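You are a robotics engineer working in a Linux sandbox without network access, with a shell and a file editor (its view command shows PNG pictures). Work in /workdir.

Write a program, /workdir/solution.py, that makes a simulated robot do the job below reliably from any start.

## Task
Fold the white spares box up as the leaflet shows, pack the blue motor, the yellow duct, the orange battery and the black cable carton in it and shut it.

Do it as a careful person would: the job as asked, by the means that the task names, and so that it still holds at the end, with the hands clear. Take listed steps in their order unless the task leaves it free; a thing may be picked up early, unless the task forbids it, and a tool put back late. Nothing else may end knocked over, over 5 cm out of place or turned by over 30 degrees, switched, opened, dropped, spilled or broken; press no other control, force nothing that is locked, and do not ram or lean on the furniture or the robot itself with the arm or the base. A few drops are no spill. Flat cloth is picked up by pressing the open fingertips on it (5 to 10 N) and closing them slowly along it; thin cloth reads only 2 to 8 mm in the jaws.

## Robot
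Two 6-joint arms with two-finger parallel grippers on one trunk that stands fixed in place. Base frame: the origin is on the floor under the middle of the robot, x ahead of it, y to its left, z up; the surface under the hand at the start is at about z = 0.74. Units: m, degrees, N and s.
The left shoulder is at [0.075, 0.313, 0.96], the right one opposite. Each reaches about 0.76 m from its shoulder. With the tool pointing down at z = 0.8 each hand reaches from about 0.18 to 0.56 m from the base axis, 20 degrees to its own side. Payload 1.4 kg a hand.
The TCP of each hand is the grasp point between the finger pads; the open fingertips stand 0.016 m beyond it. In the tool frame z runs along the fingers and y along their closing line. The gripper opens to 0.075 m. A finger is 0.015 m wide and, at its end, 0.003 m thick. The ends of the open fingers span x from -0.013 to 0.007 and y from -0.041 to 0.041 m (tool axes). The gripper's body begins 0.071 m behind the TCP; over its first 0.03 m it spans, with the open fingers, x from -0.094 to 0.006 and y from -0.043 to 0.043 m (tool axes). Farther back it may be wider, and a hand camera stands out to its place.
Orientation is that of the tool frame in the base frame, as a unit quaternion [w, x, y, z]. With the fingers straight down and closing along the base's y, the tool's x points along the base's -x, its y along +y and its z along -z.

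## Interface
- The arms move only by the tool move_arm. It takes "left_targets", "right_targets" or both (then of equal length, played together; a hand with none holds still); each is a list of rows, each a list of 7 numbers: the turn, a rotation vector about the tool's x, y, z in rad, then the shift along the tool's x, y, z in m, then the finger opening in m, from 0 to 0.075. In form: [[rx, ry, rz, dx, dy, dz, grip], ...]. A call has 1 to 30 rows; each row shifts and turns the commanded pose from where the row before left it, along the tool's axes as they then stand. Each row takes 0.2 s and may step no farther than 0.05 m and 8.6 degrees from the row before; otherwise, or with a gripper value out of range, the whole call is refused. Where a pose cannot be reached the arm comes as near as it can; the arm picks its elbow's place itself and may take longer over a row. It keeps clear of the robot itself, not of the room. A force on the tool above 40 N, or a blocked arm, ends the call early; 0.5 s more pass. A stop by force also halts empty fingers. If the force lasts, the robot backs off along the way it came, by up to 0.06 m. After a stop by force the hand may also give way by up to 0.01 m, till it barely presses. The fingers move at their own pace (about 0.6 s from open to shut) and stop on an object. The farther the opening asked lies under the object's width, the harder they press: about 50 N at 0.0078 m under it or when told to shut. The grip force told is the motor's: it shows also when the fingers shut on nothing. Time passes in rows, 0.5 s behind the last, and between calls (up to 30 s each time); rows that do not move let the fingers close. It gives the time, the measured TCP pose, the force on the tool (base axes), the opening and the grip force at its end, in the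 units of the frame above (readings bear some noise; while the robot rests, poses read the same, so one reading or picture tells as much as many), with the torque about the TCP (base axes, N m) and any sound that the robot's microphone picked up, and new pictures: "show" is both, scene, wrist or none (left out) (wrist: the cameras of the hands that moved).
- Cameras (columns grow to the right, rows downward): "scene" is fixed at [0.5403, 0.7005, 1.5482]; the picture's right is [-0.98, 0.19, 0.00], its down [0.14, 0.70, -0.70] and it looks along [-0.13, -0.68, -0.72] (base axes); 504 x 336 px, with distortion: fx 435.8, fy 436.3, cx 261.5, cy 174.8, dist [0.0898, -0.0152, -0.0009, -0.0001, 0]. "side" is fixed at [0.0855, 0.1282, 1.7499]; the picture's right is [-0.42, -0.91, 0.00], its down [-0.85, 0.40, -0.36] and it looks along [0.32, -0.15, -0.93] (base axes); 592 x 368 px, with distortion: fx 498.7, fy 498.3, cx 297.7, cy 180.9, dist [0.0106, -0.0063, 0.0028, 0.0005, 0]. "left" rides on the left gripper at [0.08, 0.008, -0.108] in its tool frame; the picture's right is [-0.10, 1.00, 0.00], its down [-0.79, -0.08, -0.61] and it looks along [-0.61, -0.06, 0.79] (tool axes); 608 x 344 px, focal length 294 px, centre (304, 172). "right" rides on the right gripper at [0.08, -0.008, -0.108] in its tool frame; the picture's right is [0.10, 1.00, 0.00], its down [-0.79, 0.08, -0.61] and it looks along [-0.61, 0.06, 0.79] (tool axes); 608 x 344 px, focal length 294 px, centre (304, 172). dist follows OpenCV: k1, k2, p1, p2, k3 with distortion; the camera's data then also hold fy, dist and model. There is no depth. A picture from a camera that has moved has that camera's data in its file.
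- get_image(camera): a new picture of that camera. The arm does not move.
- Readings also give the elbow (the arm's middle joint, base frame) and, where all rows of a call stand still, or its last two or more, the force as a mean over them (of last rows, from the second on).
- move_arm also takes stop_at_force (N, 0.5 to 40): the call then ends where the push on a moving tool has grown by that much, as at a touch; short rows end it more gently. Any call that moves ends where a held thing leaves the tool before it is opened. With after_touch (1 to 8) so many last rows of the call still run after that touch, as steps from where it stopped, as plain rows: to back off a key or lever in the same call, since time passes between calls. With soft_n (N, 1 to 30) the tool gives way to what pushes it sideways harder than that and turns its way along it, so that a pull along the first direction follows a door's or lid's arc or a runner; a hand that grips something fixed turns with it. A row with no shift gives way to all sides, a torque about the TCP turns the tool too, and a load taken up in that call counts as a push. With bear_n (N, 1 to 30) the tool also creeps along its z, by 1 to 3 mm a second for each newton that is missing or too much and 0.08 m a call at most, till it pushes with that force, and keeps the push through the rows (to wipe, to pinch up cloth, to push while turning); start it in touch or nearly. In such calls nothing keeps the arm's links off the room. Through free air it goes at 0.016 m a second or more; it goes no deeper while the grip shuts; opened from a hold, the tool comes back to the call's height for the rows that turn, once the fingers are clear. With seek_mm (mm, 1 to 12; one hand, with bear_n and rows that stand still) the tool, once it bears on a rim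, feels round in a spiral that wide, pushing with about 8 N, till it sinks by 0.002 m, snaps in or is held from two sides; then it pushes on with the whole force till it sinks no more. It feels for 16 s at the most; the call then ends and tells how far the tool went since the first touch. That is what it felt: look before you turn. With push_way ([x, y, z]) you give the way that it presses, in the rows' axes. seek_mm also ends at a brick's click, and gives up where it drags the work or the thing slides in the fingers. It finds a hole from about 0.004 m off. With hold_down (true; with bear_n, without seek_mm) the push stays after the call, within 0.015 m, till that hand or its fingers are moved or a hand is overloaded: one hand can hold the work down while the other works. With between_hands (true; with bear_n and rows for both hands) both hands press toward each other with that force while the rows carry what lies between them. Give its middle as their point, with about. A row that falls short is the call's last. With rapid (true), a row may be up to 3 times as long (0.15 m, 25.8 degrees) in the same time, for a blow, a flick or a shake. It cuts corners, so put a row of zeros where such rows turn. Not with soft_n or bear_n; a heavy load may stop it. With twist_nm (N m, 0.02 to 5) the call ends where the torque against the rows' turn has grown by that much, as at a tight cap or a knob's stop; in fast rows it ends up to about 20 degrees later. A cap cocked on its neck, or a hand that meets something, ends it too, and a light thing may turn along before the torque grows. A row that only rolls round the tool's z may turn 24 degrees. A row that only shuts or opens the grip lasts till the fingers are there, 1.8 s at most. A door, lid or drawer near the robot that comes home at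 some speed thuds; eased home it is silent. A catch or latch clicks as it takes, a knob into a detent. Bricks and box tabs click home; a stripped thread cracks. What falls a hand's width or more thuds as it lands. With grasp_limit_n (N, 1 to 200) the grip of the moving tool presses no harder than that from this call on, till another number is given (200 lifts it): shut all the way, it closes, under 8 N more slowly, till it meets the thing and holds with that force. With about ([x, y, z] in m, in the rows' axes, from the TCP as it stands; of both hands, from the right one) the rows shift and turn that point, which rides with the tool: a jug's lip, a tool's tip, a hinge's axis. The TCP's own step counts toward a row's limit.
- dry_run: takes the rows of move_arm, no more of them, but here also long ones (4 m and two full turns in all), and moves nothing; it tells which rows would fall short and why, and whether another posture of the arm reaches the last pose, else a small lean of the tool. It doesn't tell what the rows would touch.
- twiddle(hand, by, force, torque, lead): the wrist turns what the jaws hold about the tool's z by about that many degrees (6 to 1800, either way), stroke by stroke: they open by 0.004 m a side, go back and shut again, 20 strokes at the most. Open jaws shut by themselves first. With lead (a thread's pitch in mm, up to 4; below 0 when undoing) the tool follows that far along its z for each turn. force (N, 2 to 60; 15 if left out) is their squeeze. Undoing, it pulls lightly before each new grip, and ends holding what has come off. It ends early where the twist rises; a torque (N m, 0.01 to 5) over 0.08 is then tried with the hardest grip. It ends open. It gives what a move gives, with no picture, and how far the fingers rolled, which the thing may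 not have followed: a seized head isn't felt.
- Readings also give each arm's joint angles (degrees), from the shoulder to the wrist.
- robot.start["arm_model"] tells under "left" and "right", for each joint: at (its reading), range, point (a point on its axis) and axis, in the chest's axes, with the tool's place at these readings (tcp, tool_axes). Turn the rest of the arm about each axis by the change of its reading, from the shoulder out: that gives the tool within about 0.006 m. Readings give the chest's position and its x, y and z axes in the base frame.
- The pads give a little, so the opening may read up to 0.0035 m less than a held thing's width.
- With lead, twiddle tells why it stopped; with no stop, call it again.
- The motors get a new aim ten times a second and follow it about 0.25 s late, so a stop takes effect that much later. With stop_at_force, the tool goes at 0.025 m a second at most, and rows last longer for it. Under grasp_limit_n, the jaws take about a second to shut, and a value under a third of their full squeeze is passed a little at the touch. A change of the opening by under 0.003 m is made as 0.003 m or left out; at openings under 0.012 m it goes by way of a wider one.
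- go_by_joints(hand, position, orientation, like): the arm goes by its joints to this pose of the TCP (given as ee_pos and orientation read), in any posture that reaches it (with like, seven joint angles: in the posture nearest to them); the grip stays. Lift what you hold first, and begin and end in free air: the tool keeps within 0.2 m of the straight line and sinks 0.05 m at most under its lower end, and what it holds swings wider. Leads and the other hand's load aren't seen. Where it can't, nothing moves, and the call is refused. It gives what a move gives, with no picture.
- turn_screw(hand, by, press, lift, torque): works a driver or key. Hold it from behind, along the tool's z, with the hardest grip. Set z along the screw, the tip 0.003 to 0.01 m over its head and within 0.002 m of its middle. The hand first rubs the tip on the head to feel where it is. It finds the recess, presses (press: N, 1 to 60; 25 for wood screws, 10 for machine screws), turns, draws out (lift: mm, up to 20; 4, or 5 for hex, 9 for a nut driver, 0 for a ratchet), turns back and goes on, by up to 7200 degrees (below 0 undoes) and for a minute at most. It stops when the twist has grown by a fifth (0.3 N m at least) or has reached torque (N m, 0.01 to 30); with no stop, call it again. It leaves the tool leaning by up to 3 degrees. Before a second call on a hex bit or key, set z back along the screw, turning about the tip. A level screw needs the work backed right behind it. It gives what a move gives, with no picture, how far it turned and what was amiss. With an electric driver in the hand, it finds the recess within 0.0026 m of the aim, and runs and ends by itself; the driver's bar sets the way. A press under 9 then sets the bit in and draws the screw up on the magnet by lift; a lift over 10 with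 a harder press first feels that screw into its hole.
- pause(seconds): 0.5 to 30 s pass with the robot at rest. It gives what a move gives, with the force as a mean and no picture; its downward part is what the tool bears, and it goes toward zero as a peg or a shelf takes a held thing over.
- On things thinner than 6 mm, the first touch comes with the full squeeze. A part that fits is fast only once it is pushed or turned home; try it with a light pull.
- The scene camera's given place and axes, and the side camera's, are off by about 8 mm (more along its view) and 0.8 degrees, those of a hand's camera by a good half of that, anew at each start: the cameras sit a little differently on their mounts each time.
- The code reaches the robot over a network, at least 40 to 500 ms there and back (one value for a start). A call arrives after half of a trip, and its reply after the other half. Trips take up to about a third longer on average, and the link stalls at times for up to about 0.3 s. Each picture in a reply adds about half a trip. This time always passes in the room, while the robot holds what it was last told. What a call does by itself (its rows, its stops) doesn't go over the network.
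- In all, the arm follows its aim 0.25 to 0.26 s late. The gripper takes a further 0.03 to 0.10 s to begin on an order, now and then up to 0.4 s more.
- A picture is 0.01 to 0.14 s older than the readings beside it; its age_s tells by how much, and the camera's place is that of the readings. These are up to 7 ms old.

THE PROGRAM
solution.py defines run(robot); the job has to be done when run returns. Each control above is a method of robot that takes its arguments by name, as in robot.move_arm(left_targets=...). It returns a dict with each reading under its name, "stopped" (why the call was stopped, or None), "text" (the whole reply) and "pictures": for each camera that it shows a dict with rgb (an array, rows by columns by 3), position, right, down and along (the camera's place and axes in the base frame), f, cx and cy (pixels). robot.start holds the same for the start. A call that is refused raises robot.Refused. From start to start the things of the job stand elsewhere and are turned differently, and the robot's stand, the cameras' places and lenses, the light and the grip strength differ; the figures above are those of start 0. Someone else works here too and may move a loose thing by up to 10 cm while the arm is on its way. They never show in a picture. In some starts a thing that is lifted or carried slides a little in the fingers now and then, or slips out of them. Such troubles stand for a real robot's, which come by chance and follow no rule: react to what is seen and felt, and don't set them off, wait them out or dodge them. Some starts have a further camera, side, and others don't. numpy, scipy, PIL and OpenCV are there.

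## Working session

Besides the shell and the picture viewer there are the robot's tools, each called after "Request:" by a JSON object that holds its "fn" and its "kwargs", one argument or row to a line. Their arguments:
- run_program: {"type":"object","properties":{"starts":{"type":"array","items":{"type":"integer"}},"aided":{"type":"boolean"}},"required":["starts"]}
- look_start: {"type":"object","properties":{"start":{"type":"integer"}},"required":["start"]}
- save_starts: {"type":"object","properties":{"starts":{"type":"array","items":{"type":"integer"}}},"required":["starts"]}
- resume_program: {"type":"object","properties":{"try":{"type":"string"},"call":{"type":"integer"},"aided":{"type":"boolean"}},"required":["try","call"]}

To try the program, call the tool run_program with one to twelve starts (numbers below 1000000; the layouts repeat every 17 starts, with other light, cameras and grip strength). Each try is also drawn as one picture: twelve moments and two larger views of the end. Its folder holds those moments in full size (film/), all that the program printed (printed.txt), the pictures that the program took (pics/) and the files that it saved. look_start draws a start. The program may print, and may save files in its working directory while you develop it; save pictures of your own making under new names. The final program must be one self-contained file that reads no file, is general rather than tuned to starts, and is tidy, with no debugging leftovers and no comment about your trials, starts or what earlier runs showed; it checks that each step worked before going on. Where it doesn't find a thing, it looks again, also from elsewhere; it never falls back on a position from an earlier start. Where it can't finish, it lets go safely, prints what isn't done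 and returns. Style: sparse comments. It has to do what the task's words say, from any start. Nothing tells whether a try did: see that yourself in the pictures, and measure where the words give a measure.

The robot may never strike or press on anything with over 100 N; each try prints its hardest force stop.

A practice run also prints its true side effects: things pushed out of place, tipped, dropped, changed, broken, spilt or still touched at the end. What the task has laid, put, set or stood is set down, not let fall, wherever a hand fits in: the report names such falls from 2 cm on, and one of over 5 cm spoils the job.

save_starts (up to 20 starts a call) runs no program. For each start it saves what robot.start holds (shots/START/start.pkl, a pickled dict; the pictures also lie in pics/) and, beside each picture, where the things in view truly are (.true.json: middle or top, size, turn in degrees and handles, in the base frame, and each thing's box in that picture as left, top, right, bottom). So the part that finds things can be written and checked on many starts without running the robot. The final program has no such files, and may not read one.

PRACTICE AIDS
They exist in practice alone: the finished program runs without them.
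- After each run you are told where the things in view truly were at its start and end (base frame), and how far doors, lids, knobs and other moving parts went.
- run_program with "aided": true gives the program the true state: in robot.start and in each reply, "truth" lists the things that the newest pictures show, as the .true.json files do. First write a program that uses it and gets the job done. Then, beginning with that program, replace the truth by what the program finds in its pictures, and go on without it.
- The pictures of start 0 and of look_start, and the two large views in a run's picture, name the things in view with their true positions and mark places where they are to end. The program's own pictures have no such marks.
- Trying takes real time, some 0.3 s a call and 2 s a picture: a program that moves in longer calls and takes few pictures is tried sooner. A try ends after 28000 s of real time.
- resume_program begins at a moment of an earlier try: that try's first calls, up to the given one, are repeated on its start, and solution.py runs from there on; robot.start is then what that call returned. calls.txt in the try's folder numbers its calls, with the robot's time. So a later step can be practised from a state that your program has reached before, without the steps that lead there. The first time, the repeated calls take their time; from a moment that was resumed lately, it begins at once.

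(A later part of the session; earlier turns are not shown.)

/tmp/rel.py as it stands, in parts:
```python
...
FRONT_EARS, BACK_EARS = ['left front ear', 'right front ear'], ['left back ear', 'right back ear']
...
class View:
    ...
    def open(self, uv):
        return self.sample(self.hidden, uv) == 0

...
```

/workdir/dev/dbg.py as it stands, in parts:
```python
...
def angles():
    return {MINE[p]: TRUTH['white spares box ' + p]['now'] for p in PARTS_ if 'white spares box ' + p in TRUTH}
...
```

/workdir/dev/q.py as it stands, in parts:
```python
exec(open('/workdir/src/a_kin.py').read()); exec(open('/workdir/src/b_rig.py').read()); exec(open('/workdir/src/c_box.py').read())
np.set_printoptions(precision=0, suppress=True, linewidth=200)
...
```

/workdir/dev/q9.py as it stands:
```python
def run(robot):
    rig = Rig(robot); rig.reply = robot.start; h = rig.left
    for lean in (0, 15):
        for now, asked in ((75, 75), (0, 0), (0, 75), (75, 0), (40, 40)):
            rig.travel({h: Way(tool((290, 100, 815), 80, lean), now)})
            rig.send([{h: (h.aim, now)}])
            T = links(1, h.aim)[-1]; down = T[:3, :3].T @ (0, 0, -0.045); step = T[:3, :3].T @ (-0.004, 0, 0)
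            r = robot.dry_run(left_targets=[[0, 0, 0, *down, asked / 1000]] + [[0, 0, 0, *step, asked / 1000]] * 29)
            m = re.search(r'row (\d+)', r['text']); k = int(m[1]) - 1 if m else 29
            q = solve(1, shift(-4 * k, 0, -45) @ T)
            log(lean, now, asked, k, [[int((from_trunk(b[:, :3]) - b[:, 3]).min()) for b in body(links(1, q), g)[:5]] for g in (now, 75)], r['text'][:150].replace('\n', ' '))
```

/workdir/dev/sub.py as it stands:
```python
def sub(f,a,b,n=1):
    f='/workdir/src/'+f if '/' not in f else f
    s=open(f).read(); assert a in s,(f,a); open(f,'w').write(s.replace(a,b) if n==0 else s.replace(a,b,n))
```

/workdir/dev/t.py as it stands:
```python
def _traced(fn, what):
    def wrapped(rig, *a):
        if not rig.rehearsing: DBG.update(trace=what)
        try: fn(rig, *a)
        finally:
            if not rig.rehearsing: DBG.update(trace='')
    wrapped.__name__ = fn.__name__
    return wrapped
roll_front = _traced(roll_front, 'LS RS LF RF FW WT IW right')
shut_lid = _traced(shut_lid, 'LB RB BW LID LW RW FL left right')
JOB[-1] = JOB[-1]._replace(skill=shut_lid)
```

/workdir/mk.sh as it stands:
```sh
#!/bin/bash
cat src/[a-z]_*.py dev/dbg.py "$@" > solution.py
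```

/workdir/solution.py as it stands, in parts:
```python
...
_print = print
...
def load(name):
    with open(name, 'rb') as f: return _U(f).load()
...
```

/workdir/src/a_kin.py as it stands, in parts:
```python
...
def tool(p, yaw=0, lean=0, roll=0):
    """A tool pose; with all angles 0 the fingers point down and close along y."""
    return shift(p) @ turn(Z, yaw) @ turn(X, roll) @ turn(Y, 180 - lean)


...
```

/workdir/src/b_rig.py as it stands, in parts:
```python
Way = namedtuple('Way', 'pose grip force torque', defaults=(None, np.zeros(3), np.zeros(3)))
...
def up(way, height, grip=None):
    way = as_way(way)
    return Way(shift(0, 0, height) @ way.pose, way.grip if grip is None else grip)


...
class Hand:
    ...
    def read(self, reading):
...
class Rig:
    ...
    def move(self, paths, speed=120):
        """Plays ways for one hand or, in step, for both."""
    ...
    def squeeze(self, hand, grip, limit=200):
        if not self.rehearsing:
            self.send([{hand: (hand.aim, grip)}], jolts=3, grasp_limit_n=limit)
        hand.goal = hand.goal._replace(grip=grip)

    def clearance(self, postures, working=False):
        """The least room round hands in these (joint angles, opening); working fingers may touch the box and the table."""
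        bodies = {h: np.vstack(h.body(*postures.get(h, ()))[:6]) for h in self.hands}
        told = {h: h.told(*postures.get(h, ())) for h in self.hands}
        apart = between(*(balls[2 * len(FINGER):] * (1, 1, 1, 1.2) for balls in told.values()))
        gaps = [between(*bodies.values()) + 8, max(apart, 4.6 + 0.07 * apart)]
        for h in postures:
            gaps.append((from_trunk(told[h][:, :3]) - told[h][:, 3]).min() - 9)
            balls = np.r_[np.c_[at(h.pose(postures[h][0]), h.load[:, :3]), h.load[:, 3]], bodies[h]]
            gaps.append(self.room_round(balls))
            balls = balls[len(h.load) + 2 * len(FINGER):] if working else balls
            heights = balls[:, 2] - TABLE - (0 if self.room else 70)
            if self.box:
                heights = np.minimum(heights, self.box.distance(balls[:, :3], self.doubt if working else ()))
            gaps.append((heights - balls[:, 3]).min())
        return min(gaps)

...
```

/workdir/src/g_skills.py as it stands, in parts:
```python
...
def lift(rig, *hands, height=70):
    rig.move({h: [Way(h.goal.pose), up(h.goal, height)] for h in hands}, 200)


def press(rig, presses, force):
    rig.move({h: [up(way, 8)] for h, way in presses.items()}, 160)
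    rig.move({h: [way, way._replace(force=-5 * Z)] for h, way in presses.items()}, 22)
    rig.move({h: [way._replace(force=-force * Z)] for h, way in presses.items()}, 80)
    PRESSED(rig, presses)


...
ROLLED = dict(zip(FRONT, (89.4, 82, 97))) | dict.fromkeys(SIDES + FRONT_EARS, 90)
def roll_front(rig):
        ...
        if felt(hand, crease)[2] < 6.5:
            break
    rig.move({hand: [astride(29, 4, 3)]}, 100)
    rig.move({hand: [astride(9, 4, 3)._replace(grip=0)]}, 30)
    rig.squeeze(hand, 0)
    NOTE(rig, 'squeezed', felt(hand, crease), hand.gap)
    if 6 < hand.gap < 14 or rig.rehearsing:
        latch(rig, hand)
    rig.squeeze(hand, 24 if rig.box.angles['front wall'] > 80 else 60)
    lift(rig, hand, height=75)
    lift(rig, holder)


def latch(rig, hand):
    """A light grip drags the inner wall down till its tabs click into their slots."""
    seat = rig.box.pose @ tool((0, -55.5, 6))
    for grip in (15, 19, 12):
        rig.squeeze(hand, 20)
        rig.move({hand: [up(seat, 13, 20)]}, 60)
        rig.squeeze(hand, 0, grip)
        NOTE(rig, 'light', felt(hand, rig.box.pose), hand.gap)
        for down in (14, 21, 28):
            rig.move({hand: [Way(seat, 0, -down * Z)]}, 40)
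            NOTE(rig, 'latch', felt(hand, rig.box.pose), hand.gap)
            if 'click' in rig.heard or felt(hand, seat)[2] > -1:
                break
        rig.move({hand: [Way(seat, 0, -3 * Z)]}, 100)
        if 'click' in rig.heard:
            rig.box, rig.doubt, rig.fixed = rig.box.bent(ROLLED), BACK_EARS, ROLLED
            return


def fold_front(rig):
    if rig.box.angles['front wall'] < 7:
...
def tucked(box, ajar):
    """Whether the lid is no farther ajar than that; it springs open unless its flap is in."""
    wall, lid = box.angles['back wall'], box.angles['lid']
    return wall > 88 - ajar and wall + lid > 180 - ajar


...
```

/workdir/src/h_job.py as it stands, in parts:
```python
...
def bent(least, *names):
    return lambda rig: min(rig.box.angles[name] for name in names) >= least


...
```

Request:
{"fn": "run_program", "kwargs": {
  "starts": [4],
  "aided": true
}}

```text
start 4: the program crashed; ended at 20 s after 15 calls; force stops 0; side effects: none; picture: runs/077_start4/film.png
truly, at the start (base frame, m): white spares box middle [0.444, -0.065, 0.741], turned -107.0 degrees; blue motor middle [0.565, 0.163, 0.754], turned 112.0 degrees; white spares box inside top [0.445, -0.065, 0.743], turned -107.0 degrees; yellow duct middle [0.453, 0.17, 0.753], turned -113.0 degrees; orange battery middle [0.469, -0.282, 0.75], turned 101.0 degrees; black cable carton middle [0.638, -0.285, 0.749], turned -123.0 degrees; guard ring nut middle [0.41, 0.435, 0.746], turned -90.0 degrees; desk fan motor middle [0.41, 0.52, 0.778], turned -90.0 degrees; spinner nut middle [0.415, 0.355, 0.749], turned -90.0 degrees; front guard middle [0.565, 0.395, 0.767], turned -90.0 degrees; propeller middle [0.577, 0.565, 0.752], turned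 -75.0 degrees; desk fan base middle [0.495, 0.735, 0.769], turned -90.0 degrees; white spares box left front ear middle [0.402, 0.076, 0.741], turned to -0.0 degrees (shut 90.0, open 0.0); white spares box right side middle [0.408, -0.181, 0.741], turned to 0.0 degrees (shut 90.0, open 0.0); white spares box right back ear middle [0.483, -0.204, 0.741], turned to 0.0 degrees (shut 90.0, open 0.0); white spares box right front ear middle [0.33, -0.157, 0.741], turned to -0.0 degrees (shut 90.0, open 0.0)
truly, at the end (base frame, m): white spares box middle [0.444, -0.065, 0.741], turned -107.0 degrees; blue motor middle [0.565, 0.163, 0.754], turned 112.0 degrees; white spares box inside top [0.445, -0.065, 0.743], turned -107.0 degrees; yellow duct middle [0.453, 0.17, 0.753], turned -113.0 degrees; orange battery middle [0.469, -0.282, 0.75], turned 101.0 degrees; black cable carton middle [0.638, -0.285, 0.749], turned -123.0 degrees; white spares box left front ear middle [0.402, 0.076, 0.741], turned to -0.0 degrees (shut 90.0, open 0.0); white spares box inner wall middle [0.322, -0.027, 0.741], turned to 0.0 degrees (shut 90.0, open 0.0); white spares box wall top middle [0.345, -0.034, 0.741], turned to -0.0 degrees (shut 90.0, open 0.0); white spares box front wall middle [0.368, -0.041, 0.741], turned to -0.0 degrees (shut 90.0, open 0.0); white spares box left side middle [0.48, 0.052, 0.741], turned to 0.0 degrees (shut 90.0, open 0.0); white spares box right front ear middle [0.33, -0.157, 0.741], turned to -0.0 degrees (shut 90.0, open 0.0); white spares box left back ear middle [0.555, 0.028, 0.741], turned to 0.0 degrees (shut 90.0, open 0.0); spinner nut middle [0.415, 0.355, 0.749], turned -90.0 degrees; white spares box back wall middle [0.52, -0.088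, 0.741], turned to -0.0 degrees (shut 90.0, open 0.0); white spares box right side middle [0.408, -0.181, 0.741], turned to 0.0 degrees (shut 90.0, open 0.0)
truly, parts that move: white spares box left front ear turns from 90 (shut) to 0 (open) degrees: -0 at the start, -0 to -0 on the way, -0 at the end; white spares box right side turns from 90 (shut) to 0 (open) degrees: 0 at the start, 0 to 0 on the way, 0 at the end; white spares box right back ear turns from 90 (shut) to 0 (open) degrees: 0 at the start, 0 to 0 on the way, 0 at the end; white spares box right front ear turns from 90 (shut) to 0 (open) degrees: -0 at the start, -0 to -0 on the way, -0 at the end; white spares box inner wall turns from 90 (shut) to 0 (open) degrees: 0 at the start, 0 to 0 on the way, 0 at the end; white spares box wall top turns from 90 (shut) to 0 (open) degrees: -0 at the start, -0 to -0 on the way, -0 at the end; white spares box front wall turns from 90 (shut) to 0 (open) degrees: -0 at the start, -0 to -0 on the way, -0 at the end; white spares box left side turns from 90 (shut) to 0 (open) degrees: 0 at the start, 0 to 0 on the way, 0 at the end
Traceback (most recent call last):
  File "solution.py", line 2236, in run
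    rig.travel({h: Way(tool((290, 100, 815), 80, lean), now)})
    ~~~~~~~~~~^^^^^^^^^^^^^^^^^^^^^^^^^^^^^^^^^^^^^^^^^^^^^^^^
  File "solution.py", line 537, in travel
    self.need(h.slack(end) / 5, f'the {h.name} hand cannot reach so far')
    ~~~~~~~~~^^^^^^^^^^^^^^^^^^^^^^^^^^^^^^^^^^^^^^^^^^^^^^^^^^^^^^^^^^^^
  File "solution.py", line 457, in need
    raise Trouble(what)
<run_path>.Trouble: the left hand cannot reach so far
```

```bash
cd /workdir && cat runs/077_start4/log.txt | cut -c1-240
```

```text
0 75 75 10 [[22, 120, 39, 68, 66], [22, 120, 39, 68, 66]] left hand would fall short: row 11, 14, 17, 20, 22, 24, 25, 26, 27, 28, 29, 30 (row 11: joint 6 at its end (1 is at the shoulder); short by 0.006 m an
0 0 0 10 [[59, 84, 39, 69, 67], [22, 121, 39, 69, 67]] left hand would fall short: row 11, 14, 17, 20, 23, 26, 29 (row 11: joint 6 at its end (1 is at the shoulder); short by 0.005 m and 0.0 degrees; no cl
0 0 75 10 [[59, 84, 40, 69, 67], [22, 121, 40, 69, 67]] left hand would fall short: row 11, 14, 17, 20, 23, 26, 29 (row 11: joint 6 at its end (1 is at the shoulder); short by 0.005 m and 0.0 degrees; no cl
0 75 0 10 [[22, 121, 40, 69, 67], [22, 121, 40, 69, 67]] left hand would fall short: row 11, 14, 17, 20, 23, 24, 25, 26, 27, 28, 29, 30 (row 11: joint 6 at its end (1 is at the shoulder); short by 0.005 m an
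0 40 40 10 [[40, 104, 40, 69, 67], [23, 121, 40, 69, 67]] left hand would fall short: row 11, 14, 17, 20, 23, 26, 29 (row 11: joint 6 at its end (1 is at the shoulder); short by 0.005 m and 0.0 degrees; no cl
```

```bash
cd /workdir && sed -i 's/tool((290, 100, 815), 80, lean)/tool((290, 200, 815), 60, lean)/' dev/q9.py && sed -i "s/r\['text'\]\[:150\]/r['text'][25:170]/" dev/q9.py && ./mk.sh dev/q9.py
```

```text
(no output)
```

Request:
{"fn": "run_program", "kwargs": {
  "starts": [16],
  "aided": true
}}

```text
start 16: the program ran to its end; ended at 33 s after 30 calls; force stops 0; side effects: none; picture: runs/078_start16/film.png
truly, at the start (base frame, m): white spares box middle [0.336, 0.039, 0.741], turned -4.0 degrees; blue motor middle [0.304, 0.344, 0.754], turned 138.0 degrees; white spares box inside top [0.337, 0.04, 0.743], turned -4.0 degrees; yellow duct middle [0.62, 0.385, 0.753], turned -30.0 degrees; orange battery middle [0.288, -0.182, 0.75], turned 2.0 degrees; black cable carton middle [0.415, -0.197, 0.749], turned 71.0 degrees; white spares box inner wall middle [0.327, -0.088, 0.741], turned to 0.0 degrees (shut 90.0, open 0.0); white spares box wall top middle [0.329, -0.065, 0.741], turned to -0.0 degrees (shut 90.0, open 0.0); white spares box lid flap middle [0.354, 0.262, 0.741], turned to 0.0 degrees (shut 90.0, open 0.0); white spares box lid middle [0.348, 0.192, 0.741], turned to -0.0 degrees (shut 90.0, open 0.0); white spares box front wall middle [0.33, -0.041, 0.741], turned to -0.0 degrees (shut 90.0, open 0.0); white spares box left lid wing middle [0.237, 0.203, 0.741], turned to 0.0 degrees (shut 90.0, open 0.0); white spares box back wall middle [0.343, 0.118, 0.741], turned to -0.0 degrees (shut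 90.0, open 0.0); white spares box left front ear middle [0.209, -0.033, 0.741], turned to -0.0 degrees (shut 90.0, open 0.0); white spares box right front ear middle [0.452, -0.052, 0.741], turned to -0.0 degrees (shut 90.0, open 0.0); white spares box left back ear middle [0.221, 0.127, 0.741], turned to 0.0 degrees (shut 90.0, open 0.0)
truly, at the end (base frame, m): white spares box middle [0.336, 0.039, 0.741], turned -4.0 degrees; blue motor middle [0.304, 0.344, 0.754], turned 138.0 degrees; white spares box inside top [0.337, 0.04, 0.743], turned -4.0 degrees; yellow duct middle [0.62, 0.385, 0.753], turned -30.0 degrees; orange battery middle [0.288, -0.182, 0.75], turned 2.0 degrees; black cable carton middle [0.415, -0.197, 0.749], turned 71.0 degrees; white spares box left lid wing middle [0.237, 0.203, 0.741], turned to 0.0 degrees (shut 90.0, open 0.0); white spares box lid middle [0.348, 0.192, 0.741], turned to -0.0 degrees (shut 90.0, open 0.0); white spares box back wall middle [0.343, 0.118, 0.741], turned to -0.0 degrees (shut 90.0, open 0.0); white spares box left back ear middle [0.221, 0.127, 0.741], turned to 0.0 degrees (shut 90.0, open 0.0); white spares box lid flap middle [0.354, 0.262, 0.741], turned to 0.0 degrees (shut 90.0, open 0.0); white spares box left side middle [0.215, 0.048, 0.741], turned to 0.0 degrees (shut 90.0, open 0.0); white spares box right lid wing middle [0.46, 0.186, 0.741], turned to 0.0 degrees (shut 90.0, open 0.0); white spares box inner wall middle [0.327, -0.088, 0.741], turned to 0.0 degrees (shut 90.0, open 0.0); white spares box wall top middle [0.329, -0.065, 0.741], turned to -0.0 degrees (shut 90.0, open 0.0); white spares box right back ear middle [0.464, 0.108, 0.741], turned to 0.0 degrees (shut 90.0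, open 0.0)
truly, parts that move: white spares box inner wall turns from 90 (shut) to 0 (open) degrees: 0 at the start, 0 to 0 on the way, 0 at the end; white spares box wall top turns from 90 (shut) to 0 (open) degrees: -0 at the start, -0 to -0 on the way, -0 at the end; white spares box lid flap turns from 90 (shut) to 0 (open) degrees: 0 at the start, 0 to 0 on the way, 0 at the end; white spares box lid turns from 90 (shut) to 0 (open) degrees: -0 at the start, -0 to -0 on the way, -0 at the end; white spares box front wall turns from 90 (shut) to 0 (open) degrees: -0 at the start, -0 to -0 on the way, -0 at the end; white spares box left lid wing turns from 90 (shut) to 0 (open) degrees: 0 at the start, 0 to 0 on the way, 0 at the end; white spares box back wall turns from 90 (shut) to 0 (open) degrees: -0 at the start, -0 to -0 on the way, -0 at the end; white spares box left front ear turns from 90 (shut) to 0 (open) degrees: -0 at the start, -0 to -0 on the way, -0 at the end
```

```bash
cd /workdir && cat runs/078_start16/log.txt | cut -c1-240
```

```text
0 75 75 18 [[0, 84, 14, 53, 30], [0, 84, 14, 53, 30]] t: row 19, 20, 21, 22, 23, 24, 25, 26, 27, 28, 29, 30 (row 19: the arm would meet the robot's body; short by 0.004 m and 0.0 degrees; no clear po
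0 0 0 22 [[14, 34, -1, 37, 26], [-14, 67, -1, 37, 26]] t: row 23, 24, 25, 26, 27, 28, 29, 30 (row 23: the arm would meet the robot's body; short by 0.004 m and 0.0 degrees; no clear posture reaches th
0 0 75 22 [[14, 34, -1, 38, 26], [-14, 67, -1, 38, 26]] t: row 23, 24, 25, 26, 27, 28, 29, 30 (row 23: the arm would meet the robot's body; short by 0.004 m and 0.0 degrees; no clear posture reaches th
0 75 0 17 [[2, 87, 18, 55, 29], [2, 87, 18, 55, 29]] t: row 18, 19, 20, 21, 22, 23, 24, 25, 26, 27, 28, 29, 30 (row 18: the arm would meet the robot's body; short by 0.003 m and 0.0 degrees; no clea
0 40 40 21 [[1, 56, 2, 41, 26], [-13, 71, 2, 41, 26]] t: row 22, 23, 24, 25, 26, 27, 28, 29, 30 (row 22: the arm would meet the robot's body; short by 0.004 m and 0.0 degrees; no clear posture reache
15 75 75 15 [[2, 92, 14, 51, 0], [2, 92, 14, 51, 0]] t: row 16, 17, 18, 19, 20, 21, 22, 23, 24, 25, 26, 27, 28, 29, 30 (row 16: the arm would meet the robot's body; short by 0.004 m and 0.0 degrees;
15 0 0 19 [[19, 43, -1, 38, -2], [-13, 76, -1, 38, -2]] t: row 20, 21, 22, 23, 24, 25, 26, 27, 28, 29, 30 (row 20: the arm would meet the robot's body; short by 0.003 m and 0.0 degrees; no clear postur
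15 0 75 19 [[19, 43, -1, 38, -2], [-13, 76, -1, 38, -2]] t: row 20, 21, 22, 23, 24, 25, 26, 27, 28, 29, 30 (row 20: the arm would meet the robot's body; short by 0.003 m and 0.0 degrees; no clear postur
15 75 0 15 [[3, 92, 14, 51, 0], [3, 92, 14, 51, 0]] t: row 16, 17, 18, 19, 20, 21, 22, 23, 24, 25, 26, 27, 28, 29, 30 (row 16: the arm would meet the robot's body; short by 0.004 m and 0.0 degrees;
15 40 40 19 [[2, 61, 0, 38, -2], [-12, 76, 0, 38, -2]] t: row 20, 21, 22, 23, 24, 25, 26, 27, 28, 29, 30 (row 20: the arm would meet the robot's body; short by 0.004 m and 0.0 degrees; no clear postur
```

```bash
cd /workdir && export OMP_NUM_THREADS=1 OPENBLAS_NUM_THREADS=1 && python3 - <<'E'
exec(open('/workdir/dev/sub.py').read())
sub('b_rig.py', "told[h][:, 3]).min() - 9)", "told[h][:, 3]).min() - 13)")
E
./mk.sh; (python3 dev/fake.py -v 10 16 0 2 4 6 8 12 14 > /tmp/fa.txt 2>&1 &  python3 dev/fake.py -v 11 1 3 5 7 9 13 15 > /tmp/fb.txt 2>&1; wait); grep -h "time\|Trying\|Not done" /tmp/fa.txt /tmp/fb.txt | cut -c1-160; cat /tmp/fa.txt /tmp/fb.txt | grep -v "move to\|awkward\|parked\|near" | awk '$NF+0>0 && $NF+0<0.6 {$1=""; print}' | sort | uniq -c
```

```text
10 time 702 calls 348 cpu 38 {'parks': 2, 'moves': 9}
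16 time 680 calls 337 cpu 49 {'parks': 1, 'moves': 9}
0 time 665 calls 327 cpu 27 {'moves': 9}
2 time 699 calls 352 cpu 25 {'parks': 3, 'moves': 8}
4 time 703 calls 351 cpu 24 {'parks': 3, 'moves': 8}
6 time 690 calls 341 cpu 22 {'parks': 2, 'moves': 8}
8 time 666 calls 329 cpu 26 {'parks': 1, 'moves': 8}
12 time 698 calls 351 cpu 25 {'parks': 3, 'moves': 8}
14 time 679 calls 343 cpu 21 {'parks': 3, 'moves': 7}
11 time 675 calls 332 cpu 31 {'parks': 2, 'moves': 7}
1 time 714 calls 360 cpu 28 {'parks': 3, 'moves': 9}
3 time 681 calls 340 cpu 24 {'parks': 2, 'moves': 8}
5 time 723 calls 371 cpu 39 {'parks': 4, 'moves': 9}
7 time 741 calls 368 cpu 30 {'parks': 3, 'moves': 10}
9 time 716 calls 356 cpu 35 {'parks': 2, 'moves': 10}
13 time 683 calls 344 cpu 24 {'parks': 3, 'moves': 7}
15 time 735 calls 365 cpu 30 {'parks': 2, 'moves': 11}
      1  fold in the ears of the left side 0.35
      1  fold in the ears of the left side 0.48
      1  fold in the ears of the right side 0.35
      1  fold in the ears of the right side 0.40
      1  pack the yellow duct 0.28
      1  raise the lid 0.52
      1  roll in the front wall 0.56
```

```bash
cd /workdir && for s in 57 65; do sed -n '/stage 2/,/stage 3/p' runs/076_start$s/log.txt | cut -c1-150 | head -32; done; grep -h "stopped" runs/076_*/log.txt | grep -v ">>" | sed 's/.*stopped in row [0-9]* //' | cut -c1-60 | sort | uniq -c
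```

```text
== 147.6 stage 2 raise the sides | cpu 22
  147.6 raise the sides 0.81
  156.5 pressed [-3.2 -0.2  1.5]
  163.1 edge [-2.3 42.8  3.6] 2.9
  169.2 top [-4.2 17.4  8.1]
  177.3 look [ 372.5  -71.2 -108.4] share 0.97 off [ 0.6 -0.1 -0.2] LS 2/2 RS 2/1
>> Trying to raise the sides: the left side still lies flat.
  183.4 look [ 372.4  -70.8 -108.4] share 0.96 off [ 0.2 -0.4 -0.1] 
  183.4 raise the sides 0.81
  193.8 pressed [-1.6  2.4  1.8]
  202.1 edge [ 1.  42.8  5. ] 3.2
  208.4 top [-3.3 16.7  7.5]
  216.6 look [ 372.3  -71.4 -108.3] share 0.96 off [-0.1 -0.5 -0. ] LS 4/4 RS 2/1
>> Trying to raise the sides: the left side still lies flat.
  222.8 look [ 372.3  -71.6 -108.3] share 0.96 off [ 0.  -0.4 -0.1] 
  222.8 raise the sides 0.81
  233.1 pressed [-1.2  0.2  1.7]
  240.6 edge [-0.6 42.1  3.3] 3.2
  246.7 top [-0.4 40.8 -0.1]
  254.8 look [ 371.2  -71.  -108. ] share 0.96 off [-0.5 -0.7  0.2] LS 10/10 RS 2/1
  264.8 pressed [-4.1 -4.   3.5]
  271.6 edge [ 1.9 38.   2.1] 1.3
  277.5 top [ 1.1 33.9 -1.7]
  285.2 look [ 371.   -70.6 -108. ] share 0.97 off [ 0.2 -0.8  0.2] LS 14/14 RS 10/9
  295.0 pressed [-8.9 -5.1 -0.8]
  299.6 scoop [ 1.7 37.5  2. ]
  303.8 over [ -0.5 -18.7  19.2]
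  315.5 look [ 371.3  -70.4 -108.1] share 0.91 off [-0.1 -0.5  0.2] LS 82/84 LF -13/-12 LB -12/-12?
  325.9 pressed [-1.1  4.3  0.7]
  ! stopped 330.6 stopped in row 10 (right hand): the force on the tool passed its limit at 40 N (the readings are from after the stop); t
  ! stopped 333.8 stopped in row 11 (right hand): the force on the tool passed its limit at 40 N (the readings are from after the stop); t
  336.7 scoop [-5.9 41.6  4.7]
== 154.3 stage 2 raise the sides | cpu 27
  154.3 raise the sides 0.81
  162.8 pressed [-3.5  3.1  0.5]
  169.1 edge [-3.5 42.1  2.4] 2.0
  175.0 top [-3.1 17.9  7.2]
  182.4 look [354.6 -50.9 -95.6] share 0.97 off [ 0.5 -0.5 -0.1] LS 4/4 RS 1/1
>> Trying to raise the sides: the left side still lies flat.
  187.4 look [354.7 -50.7 -95.6] share 0.97 off [ 0.3 -0.4 -0. ] 
  187.4 raise the sides 0.81
  195.6 pressed [-4.6  0.8  0.2]
  202.6 edge [-0.  42.1  3.1] 1.7
  208.4 top [ 1.4 41.1 -1. ]
  215.8 look [354.1 -50.3 -95.3] share 0.97 off [-0.  -1.   0.2] LS 10/10 RS 2/1
  223.5 pressed [-4.4 -3.1  2.1]
  231.3 edge [ 0.5 39.9  1.9] 0.70
  237.0 top [-1.  36.4 -3.9]
  244.0 look [354.4 -50.4 -95.4] share 0.97 off [-0.1  0.2  0.1] LS 13/14 RS 8/8
  251.7 pressed [-9.6 -2.8 -2. ]
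  ! stopped 258.2 stopped in row 10 (left hand): the force on the tool passed its limit at 40 N (the readings are from after the stop); th
  261.0 scoop [-1.5 38.1  1.4]
  265.1 over [ -2.  -22.   19.1]
  275.9 look [353.8 -50.5 -95.4] share 0.83 off [-0.9 -0.4  0.1] LS 85/86 LF -27/-26 LB -26/-26
  285.2 pressed [-10.    0.9  -2.6]
  292.0 scoop [ 3.6 58.1  2.8]
  296.0 over [ 3.1 39.  10.1]
  304.0 ADRIFT right [-1.2 -1.6 -0.8  0.4 -3.  -0.6]
  308.0 look [353.1 -50.6 -95.4] share 0.83 off [ 0.3 -1.   0.1] RS 17/17 RF 1/0 RB 2/1
  308.0 raise the sides 0.81
  317.1 pressed [-6.5 -4.2 -0.3]
  323.9 over [  0.3 -31.5  15.3]
  334.9 look [353.1 -50.  -95.5] share 0.88 off [-0.4 -1.   0.1] LS 93/94 LF -42/-41 LB -42/-41
  344.3 pressed [-6.7  6.3 -2.1]
      5 (left hand): the force on the tool passed its limit at 40 N 
      4 (right hand): the force on the tool passed its limit at 40 N
      7 (right hand): the held thing left the tool; the commanded po
```

```bash
cd /workdir && for d in runs/076_*; do echo -n "${d#*start}: "; sed -n '/stage 14/,$p' $d/log.txt | grep -v "^      " | awk '/shut the lid [0-9]/{printf "e%s ",$NF} / over /{printf "over %s ",$3} / behind /{gsub(/[][]/,""); printf "beh %s z%s ",$3,$6} / tuck /{n++; f=$3; a=$5} / in /{printf "tucks %d F%s aj %s in %s ",n,f,a,$3; n=0} / home /{printf "home %s ",$3} /look/{l=$0} />>/{printf "%s ", substr($0,1,30)} END{sub(/.*share/,"",l); print l}' | cut -c1-230; done
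```

```text
51: e0.46 over 27.2 beh 27.8 z26.9 tucks 7 F7 aj 30.3 in -5.1 home -5.1 >> The box is folded, packed a  0.73 off [ 2.9 -1.6 -0.1] BW 81/87 LID 103/96 FL 54/84
52: e0.35 over 25.9 beh 27.8 z28.1 tucks 8 F9 aj 29.3 in -4.1 home -3.4 >> The box is folded, packed a  0.76 off [ 3.  -2.1  0.3] BW 85/87 LID 96/94 FL 90/86
54: e0.89 over 24.6 beh 26.2 z25.7 tucks 8 F9 aj 29.9 in -3.3 home -2.4 >> The box is folded, packed a  0.77 off [2.3 0.3 0.4] LB 95/90 RB 94/90 BW 85/87 LID 97/94 FL 45/85
55: e0.61 over 22.7 beh 24.9 z25.1 tucks 8 F9 aj 30.3 in -2.6 home -2.1 >> The box is folded, packed a  0.73 off [ 0.9 -0.3 -0.4] BW 89/87 LID 93/93 FL 90/87
57: e0.79 over 28.1 beh 29.7 z29.3 tucks 8 F9 aj 31.2 in -3.6 home -2.8 >> The box is folded, packed a  0.75 off [ 1.4  1.1 -0.1] LB 95/90 RB 94/90 BW 85/87 LID 102/95 FL 54/84
60: e0.96 over 29.3 beh 30.8 z29.9 tucks 7 F7 aj 28.5 in -3.4 home -2.7 >> The box is folded, packed a  0.71 off [ 0.8  0.9 -0.2] BW 85/87 LID 96/95 FL 90/84
61: e0.33 over 26.4 beh 26.7 z27. tucks 8 F9 aj 30.8 in -2.7 home -2.0 >> The box is folded, packed a  0.70 off [1.9 0.9 0.4] BW 87/87 LID 95/94 FL 66/85
62: e0.32 over 26.7 beh 27.2 z26. tucks 7 F7 aj 29.4 in 1210.1 tucks 0 F7 aj 29.4 in -2.9 home -4.1 >> The box is folded, packed a  0.73 off [ 2.3 -2.3 -0.5] LB 95/89 RB 95/89? BW 83/87 LID 103/96 FL 90/84
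63: e0.47 over 27.2 beh 28.3 z26.1 tucks 7 F7 aj 30.0 in -3.2 home -3.7 >> The box is folded, packed a  0.76 off [ 1.1 -0.9 -0.2] LB 93/89 RB 94/89? BW 84/87 LID 97/94 FL 90/85
64: e0.78 over 28.9 beh 30.4 z30. tucks 7 F7 aj 27.1 in -3.7 home -3.1 >> The box is folded, packed a  0.71 off [2.2 0.1 0.7] LB 93/89 BW 85/87 LID 96/95 FL 50/84
65: e0.32 over 26.1 beh 25.9 z26.1 tucks 8 F9 aj 29.0 in -4.5 home -4.0 >> The box is folded, packed a  0.77 off [0.7 0.2 0.6] RB 93/89 BW 91/87 LID 91/94 FL 90/86
67: 
```

```bash
cd /workdir && export OMP_NUM_THREADS=1 OPENBLAS_NUM_THREADS=1 && for s in 51 55 65; do sed -n '/ down \[/,/stage 6/p' runs/076_start$s/log.txt | sed -n '/ squeezed/,/stage 6/p' | sed 's/LS=.*FW=/FW=/' | cut -c1-120 | head -24; done; cat > /tmp/b.py <<'E'
import glob,sys,os
os.chdir('/tmp')
exec(compile(open('/workdir/solution.py').read(),'/workdir/solution.py','exec'))
for d in sorted(glob.glob('/workdir/runs/076_*')):
    out=[]
    for f in sorted(glob.glob(d+'/state*')):
        rig,truth=load(f); t=truth.get('white spares box wall top')
        if rig.stage>=6 and t: out.append((rig.stage,t['now']))
    _print(d[-2:],' '.join(f'{s}:{v:.0f}' for s,v in dict(out).items()))
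E
./mk.sh; python3 /tmp/b.py
```

```text
  489.4 squeezed [ 0.9 -1.7  3.7] 8.7
      490.4 [446, 13, 741] -17.0 0 FW=89.7 WT=69.9 IW=108.3 [ 0.8 -0.1 -3.2]
      491.4 [446, 13, 741] -17.0 0 FW=89.7 WT=69.8 IW=108.3 [ 0.4 -0.8  3.2]
      493.0 [446, 13, 741] -17.0 0 FW=90.0 WT=70.6 IW=109.6 [ 0.3 -0.7  2.9]
  493.0 light [  3.  -57.7  15.1] 8.7
      494.8 [446, 13, 741] -17.0 0 FW=89.9 WT=71.3 IW=108.9 [  0.5   1.2 -20.2]
  494.8 latch [  2.7 -58.8  11.7] 8.7
      496.0 [446, 13, 741] -17.0 0 FW=89.7 WT=75.2 IW=105.2 [  0.4   0.7 -25.5]
  496.0 latch [ -1.  -59.    8.9] 9.0
  ! 497.1 heard: click, click
      497.1 [446, 13, 741] -17.0 0 FW=89.6 WT=80.7 IW=99.9 [  0.1   0.1 -30.8]
  497.1 latch [ -2.3 -60.6   3.7] 9.0
      498.5 [446, 13, 741] -17.0 0 FW=89.6 WT=80.7 IW=99.8 [ 0.3  1.  -8.6]
      499.5 [446, 13, 741] -17.0 0 FW=89.4 WT=80.2 IW=98.6 [ 0.2  0.8 -6.1]
      500.9 [446, 13, 741] -17.0 0 FW=89.4 WT=80.1 IW=98.7 [ 0.1 -0.4  2.4]
      502.9 [446, 12, 742] -17.0 0 FW=89.4 WT=80.1 IW=98.7 [ 0.1 -0.3  2.1]
  506.4 look [438.3  15.5 -17. ] share 0.79 off [ 1.6  2.5 -0.1] LB 90/91 RB 93/90?
== 506.4 stage 6 raise the lid | cpu 51
  564.5 squeezed [-0.8  1.8  3.4] 8.4
      566.4 [422, 6, 741] -29.0 0 FW=88.1 WT=71.6 IW=92.4 [ 0.6 -0.3 -3.7]
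      568.1 [422, 6, 741] -29.0 0 FW=87.9 WT=71.3 IW=91.3 [ 0.5 -1.4  5.8]
      569.4 [422, 6, 741] -29.0 0 FW=90.4 WT=68.8 IW=105.8 [ 0.6 -0.6  4.2]
  569.4 light [  3.7 -59.9  10. ] 12.4
      571.2 [422, 6, 741] -29.0 0 FW=90.4 WT=70.0 IW=110.1 [  0.1   1.3 -19.1]
  571.2 latch [  1.3 -61.6   9.8] 8.6
      572.5 [422, 6, 741] -29.0 0 FW=90.4 WT=70.2 IW=110.0 [ -0.1   1.1 -25.7]
  572.5 latch [  3.1 -63.2   9.2] 8.6
      573.7 [422, 6, 741] -29.0 0 FW=90.4 WT=70.9 IW=109.3 [ -0.3   0.5 -31.3]
  573.7 latch [  0.7 -66.6   4.1] 8.6
      575.1 [422, 6, 741] -29.0 0 FW=90.3 WT=71.4 IW=108.8 [ 0.1  1.1 -7.2]
      576.6 [422, 6, 741] -29.0 0 FW=89.7 WT=69.9 IW=108.1 [ 0.   1.2 -7.8]
      577.6 [422, 6, 741] -29.0 0 FW=89.7 WT=69.9 IW=108.0 [ 0.5 -0.2  3. ]
      579.0 [422, 6, 741] -29.0 0 FW=90.5 WT=69.4 IW=110.7 [0.4 0.2 2.4]
  579.0 light [  4.9 -61.1  16.8] 8.8
      580.9 [422, 6, 741] -29.0 0 FW=90.4 WT=73.9 IW=106.4 [ -0.    2.1 -21.7]
  580.9 latch [  5.2 -62.7  16.3] 9.0
  ! 582.1 heard: click, click
      582.1 [422, 6, 741] -29.0 0 FW=90.4 WT=80.0 IW=100.6 [ -0.1   1.7 -27.9]
  582.1 latch [  4.2 -64.3  14.6] 9.0
      583.3 [422, 6, 741] -29.0 0 FW=90.4 WT=80.0 IW=100.6 [  0.1   2.1 -10.5]
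      584.8 [422, 6, 741] -29.0 0 FW=89.4 WT=79.3 IW=99.5 [  0.1   2.2 -11.1]
      586.2 [422, 6, 741] -29.0 0 FW=89.4 WT=79.4 IW=99.5 [-0.  -0.3  3.2]
  607.4 squeezed [-1.2 -0.8  3.6] 8.4
      608.3 [422, 14, 741] -28.0 0 FW=89.4 WT=78.4 IW=100.4 [ 0.5 -0.  -2.9]
      609.4 [422, 14, 741] -28.0 0 FW=89.4 WT=79.3 IW=99.5 [ 0.3 -0.6  2.9]
  ! 611.0 heard: click, click
      611.0 [422, 14, 741] -28.0 0 FW=89.9 WT=80.7 IW=99.8 [ 0.3 -0.6  2.9]
  611.0 light [  4.  -58.1  17.5] 9.1
      612.8 [422, 14, 741] -28.0 0 FW=89.9 WT=81.0 IW=99.5 [  0.1   1.4 -20.3]
  612.8 latch [  4.8 -60.5  13.3] 9.5
      614.0 [422, 14, 741] -28.0 0 FW=89.9 WT=81.1 IW=99.5 [ 0.1  1.2 -8.6]
      615.4 [422, 14, 741] -28.0 0 FW=89.4 WT=80.9 IW=98.0 [ 0.1  1.4 -9.4]
      616.8 [422, 14, 741] -28.0 0 FW=89.4 WT=80.9 IW=98.0 [ 0.3 -0.3  2.1]
      618.4 [422, 14, 741] -28.0 0 FW=89.4 WT=80.9 IW=98.0 [ 0.3 -0.3  2. ]
  618.4 ADRIFT left [-0.4 -0.9 -2.   3.2 -1.2  0.2]
  622.9 look [419.   15.  -28.1] share 0.82 off [-0.2  1.   0.4] LB 90/92 RB 96/94?
== 622.9 stage 6 raise the lid | cpu 62
51 6:80 7:79 8:79 9:79 10:79 11:79 12:79 13:79 14:79
52 6:80 7:80 8:79 9:80 10:80 11:80 12:80 13:80 14:80
54 6:82 7:83 8:83 9:83 10:83 11:83 12:83 13:83 14:83
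55 6:80 7:80 8:79 9:78 10:78 11:78 12:78 13:78 14:79
57 6:80 7:80 8:80 9:81 10:81 11:81 12:81 13:81 14:82
60 6:81 7:82 8:82 9:83 10:82 11:82 12:82 13:82 14:83
61 6:81 7:81 8:82 9:82 10:83 11:83 12:83 13:83 14:83
62 6:84 7:83 8:83 9:83 10:84 11:84 12:84 13:84 14:84
63 6:82 7:82 8:82 9:83 10:83 11:83 12:83 13:83 14:84
64 6:81 7:81 8:81 9:82 10:82 11:82 12:82 13:82 14:82
65 6:81 7:82 8:83 9:83 10:84 11:84 12:84 13:84 14:85
67 
```

```bash
cd /workdir && export OMP_NUM_THREADS=1 OPENBLAS_NUM_THREADS=1 && python3 - <<'E'
exec(open('/workdir/dev/sub.py').read())
sub('g_skills.py', """            rig.box, rig.doubt, rig.fixed = rig.box.bent(ROLLED), BACK_EARS, ROLLED
            return
""", """            rig.box, rig.doubt, rig.fixed = rig.box.bent(ROLLED), BACK_EARS, ROLLED
            rig.squeeze(hand, 20)
            rig.move({hand: [Way(seat), up(seat, 52), up(seat, 52, 0)]}, 120)
            return press(rig, {hand: Way(rig.box.pose @ tool((0, -53, 45)))}, 22)
""")
sub('g_skills.py', """till its tabs click into their slots.\"\"\"""", """till its tabs click into their slots; a press on its top seats them.\"\"\"""")
sub('g_skills.py', """    rig.squeeze(hand, 24 if rig.box.angles['front wall'] > 80 else 60)
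    lift(rig, hand, height=75)
""", """    if not rig.fixed:
        rig.squeeze(hand, 60)
    lift(rig, hand, height=35 if rig.fixed else 75)
""")
sub('g_skills.py', "wall > 88 - ajar", "wall > 86 - ajar")
E
./mk.sh; grep -n "def latch" -A22 src/g_skills.py | tail -8; (python3 dev/fake.py -v 10 > /tmp/fa.txt 2>&1 &  python3 dev/fake.py -v 3 > /tmp/fb.txt 2>&1; wait); grep -h "time\|Trying\|Not done\|roll" /tmp/fa.txt /tmp/fb.txt | cut -c1-160; grep -n " 48[0-9]\.\| 47[0-9]\.\| 46[0-9]\.\| 45[0-9]\." runs/076_start51/calls.txt | head -0; ls runs/076_start51/state* | sed -n 5,9p; grep "stage 5\|roll in" runs/076_start51/log.txt
```

```text
435-            rig.box, rig.doubt, rig.fixed = rig.box.bent(ROLLED), BACK_EARS, ROLLED
436-            rig.squeeze(hand, 20)
437-            rig.move({hand: [Way(seat), up(seat, 52), up(seat, 52, 0)]}, 120)
438-            return press(rig, {hand: Way(rig.box.pose @ tool((0, -53, 45)))}, 22)
439-
440-
441-def fold_front(rig):
442-    if rig.box.angles['front wall'] < 7:
  290.6 roll in the front wall 0.80
10 time 702 calls 348 cpu 36 {'parks': 2, 'moves': 9}
  275.6 roll in the front wall 1
3 time 681 calls 340 cpu 24 {'parks': 2, 'moves': 8}
runs/076_start51/state_00305.1_45942.pkl
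runs/076_start51/state_00358.5_45984.pkl
runs/076_start51/state_00410.8_45833.pkl
runs/076_start51/state_00436.0_47450.pkl
runs/076_start51/state_00506.4_48034.pkl
== 410.8 stage 5 roll in the front wall | cpu 42
  436.0 roll in the front wall 0.74
```

```bash
cd /workdir && grep -n " 43[5-8]\.[0-9] s" runs/076_start51/calls.txt; grep "stage 5\|roll in" runs/076_start55/log.txt; echo "DBG['stop']=7" > dev/s7.py; ./mk.sh dev/t.py dev/s7.py
```

```text
322:322 435.0 s move_arm
323:323 436.0 s pause
324:324 436.1 s get_image
325:325 436.2 s get_image
326:326 436.4 s get_image
327:327 436.5 s get_image
== 473.1 stage 5 roll in the front wall | cpu 58
  498.6 roll in the front wall 0.98
```

Request:
{"fn": "resume_program", "kwargs": {
  "try": "076_start51",
  "call": 323,
  "aided": true
}}

```text
start 51: the program ran to its end; ended at 564 s after 109 calls; force stops 0; side effects: none; picture: runs/079_start51/film.png
truly, at the start (base frame, m): white spares box middle [0.442, 0.069, 0.741], turned 101.0 degrees; blue motor middle [0.34, 0.307, 0.754], turned -18.0 degrees; white spares box inside top [0.44, 0.069, 0.743], turned 101.0 degrees; yellow duct middle [0.546, 0.265, 0.753], turned 122.0 degrees; orange battery middle [0.26, -0.199, 0.75], turned -120.0 degrees; black cable carton middle [0.348, -0.211, 0.749], turned -78.0 degrees; white spares box left lid wing middle [0.309, -0.071, 0.741], turned to 0.0 degrees (shut 90.0, open 0.0); white spares box left back ear middle [0.387, -0.066, 0.741], turned to 0.0 degrees (shut 90.0, open 0.0); white spares box left side middle [0.465, -0.051, 0.741], turned to 0.0 degrees (shut 90.0, open 0.0); white spares box lid middle [0.29, 0.04, 0.741], turned to -0.0 degrees (shut 90.0, open 0.0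); white spares box right back ear middle [0.341, 0.174, 0.741], turned to 0.0 degrees (shut 90.0, open 0.0); white spares box lid flap middle [0.221, 0.026, 0.741], turned to 0.0 degrees (shut 90.0, open 0.0); white spares box back wall middle [0.363, 0.054, 0.741], turned to -0.0 degrees (shut 90.0, open 0.0); white spares box right lid wing middle [0.266, 0.149, 0.741], turned to 0.0 degrees (shut 90.0, open 0.0); white spares box right side middle [0.418, 0.189, 0.741], turned to 0.0 degrees (shut 90.0, open 0.0); white spares box left front ear middle [0.545, -0.035, 0.741], turned to -0.0 degrees (shut 90.0, open 0.0)
truly, at the end (base frame, m): white spares box middle [0.397, -0.012, 0.741], turned 0.0 degrees; blue motor middle [0.34, 0.307, 0.754], turned -18.0 degrees; white spares box inside top [0.397, -0.011, 0.743], turned 0.0 degrees; yellow duct middle [0.42, 0.339, 0.753], turned 132.0 degrees; orange battery middle [0.26, -0.199, 0.75], turned -120.0 degrees; black cable carton middle [0.348, -0.211, 0.749], turned -78.0 degrees; white spares box lid flap middle [0.395, 0.155, 0.866], turned to 1.5 degrees (shut 90.0, open 0.0); white spares box left lid wing middle [0.284, 0.111, 0.814], turned to 1.1 degrees (shut 90.0, open 0.0); white spares box lid middle [0.396, 0.111, 0.812], turned to 6.1 degrees (shut 90.0, open 0.0); white spares box wall top middle [0.397, -0.068, 0.783], turned to 88.8 degrees (shut 90.0, open 0.0); white spares box right lid wing middle [0.508, 0.113, 0.814], turned to 1.1 degrees (shut 90.0, open 0.0); white spares box back wall middle [0.396, 0.061, 0.756], turned to 44.2 degrees (shut 90.0, open 0.0); white spares box front wall middle [0.397, -0.072, 0.762], turned to 89.3 degrees (shut 90.0, open 0.0); white spares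 box left back ear middle [0.319, 0.042, 0.761], turned to 90.6 degrees (shut 90.0, open 0.0); white spares box inner wall middle [0.397, -0.065, 0.763], turned to 90.2 degrees (shut 90.0, open 0.0); white spares box right back ear middle [0.474, 0.044, 0.761], turned to 90.3 degrees (shut 90.0, open 0.0)
truly, parts that move: white spares box left lid wing turns from 90 (shut) to 0 (open) degrees: 0 at the start, 0 to 1.9 on the way, 1.1 at the end; white spares box left back ear turns from 90 (shut) to 0 (open) degrees: 0 at the start, -73.8 to 159 on the way, 90.6 at the end; white spares box left side turns from 90 (shut) to 0 (open) degrees: 0 at the start, -0.1 to 159.2 on the way, 91.8 at the end; white spares box lid turns from 90 (shut) to 0 (open) degrees: -0 at the start, -0 to 18.5 on the way, 6.1 at the end; white spares box right back ear turns from 90 (shut) to 0 (open) degrees: 0 at the start, -76.2 to 158.4 on the way, 90.3 at the end; white spares box lid flap turns from 90 (shut) to 0 (open) degrees: 0 at the start, 0 to 2.2 on the way, 1.5 at the end; white spares box back wall turns from 90 (shut) to 0 (open) degrees: -0 at the start, -0.3 to 90.7 on the way, 44.2 at the end; white spares box right lid wing turns from 90 (shut) to 0 (open) degrees: 0 at the start, 0 to 4.6 on the way, 1.1 at the end
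debug stop
```

```bash
cd /workdir; sed -n '/ squeezed/,$p' runs/079_start51/log.txt | sed 's/LS=.*FW=/FW=/' | cut -c1-140 | head -50
```

```text
  491.4 squeezed [ 0.7 -1.9  3.6] 8.4
      492.4 [447, 15, 741] -17.0 0 FW=89.5 WT=76.3 IW=102.4 [ 0.8 -0.2 -3.4]
      493.3 [447, 15, 741] -17.0 0 FW=89.5 WT=77.1 IW=101.6 [ 0.5 -0.6  2.5]
      494.9 [447, 15, 741] -17.0 0 FW=89.6 WT=78.9 IW=101.6 [ 0.5 -0.5  1.8]
  494.9 light [  3.3 -57.6  16.9] 9.3
  ! 496.8 heard: click, click
      496.8 [447, 15, 741] -17.0 0 FW=89.5 WT=82.2 IW=98.4 [  0.3   0.4 -17.5]
  496.8 latch [  0.2 -56.7   7.2] 9.3
      497.8 [447, 15, 741] -17.0 0 FW=89.5 WT=82.2 IW=98.4 [ 0.1  0.6 -7.1]
      498.8 [447, 15, 741] -17.0 0 FW=89.3 WT=81.7 IW=97.2 [ 0.2  0.5 -6.3]
      501.0 [447, 15, 741] -17.0 0 FW=89.3 WT=81.7 IW=97.2 [ 0.3 -0.5  2.2]
      501.8 [447, 15, 741] -17.0 0 FW=89.3 WT=81.7 IW=97.2 [-0.   0.5 -1.9]
      503.4 [447, 15, 741] -17.0 0 FW=89.4 WT=81.7 IW=97.2 [-0.1  0.7 -8.7]
      504.5 [446, 14, 741] -17.0 0 FW=89.3 WT=91.6 IW=87.4 [ -0.1   0.4 -24.7]
  504.5 pressed [-0.2 -2.3 -3.2]
      505.9 [446, 14, 741] -17.0 0 FW=89.3 WT=92.0 IW=87.0 [ 0.4 -0.3  2.4]
      508.0 [446, 14, 741] -17.0 0 FW=89.3 WT=92.0 IW=87.0 [ 0.3 -0.3  2.3]
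  511.5 look [438.7  17.6 -17.1] share 0.78 off [ 2.   2.7 -0.1] LB 90/91 RB 93/90? WT 82/92 IW 97/87
== 511.5 stage 6 raise the lid | cpu 12
  511.5 move to [390. -10.   0.] swing (left front wall 1 15)
  533.1 look [390.3  -7.4   0.7] share 0.78 off [2.3 2.  0.6] WT 82/90 IW 97/89
  533.1 raise the lid 0.76
  563.4 look [389.8 -10.9   0.7] share 0.76 off [ 2.8 -0.5  0.7] LB 89/91 RB 90/90 WT 82/89 IW 97/90 BW 44/44 LID 7/6 FL 1/2
== 563.4 stage 7 fold the left wing | cpu 16
>> debug stop
```

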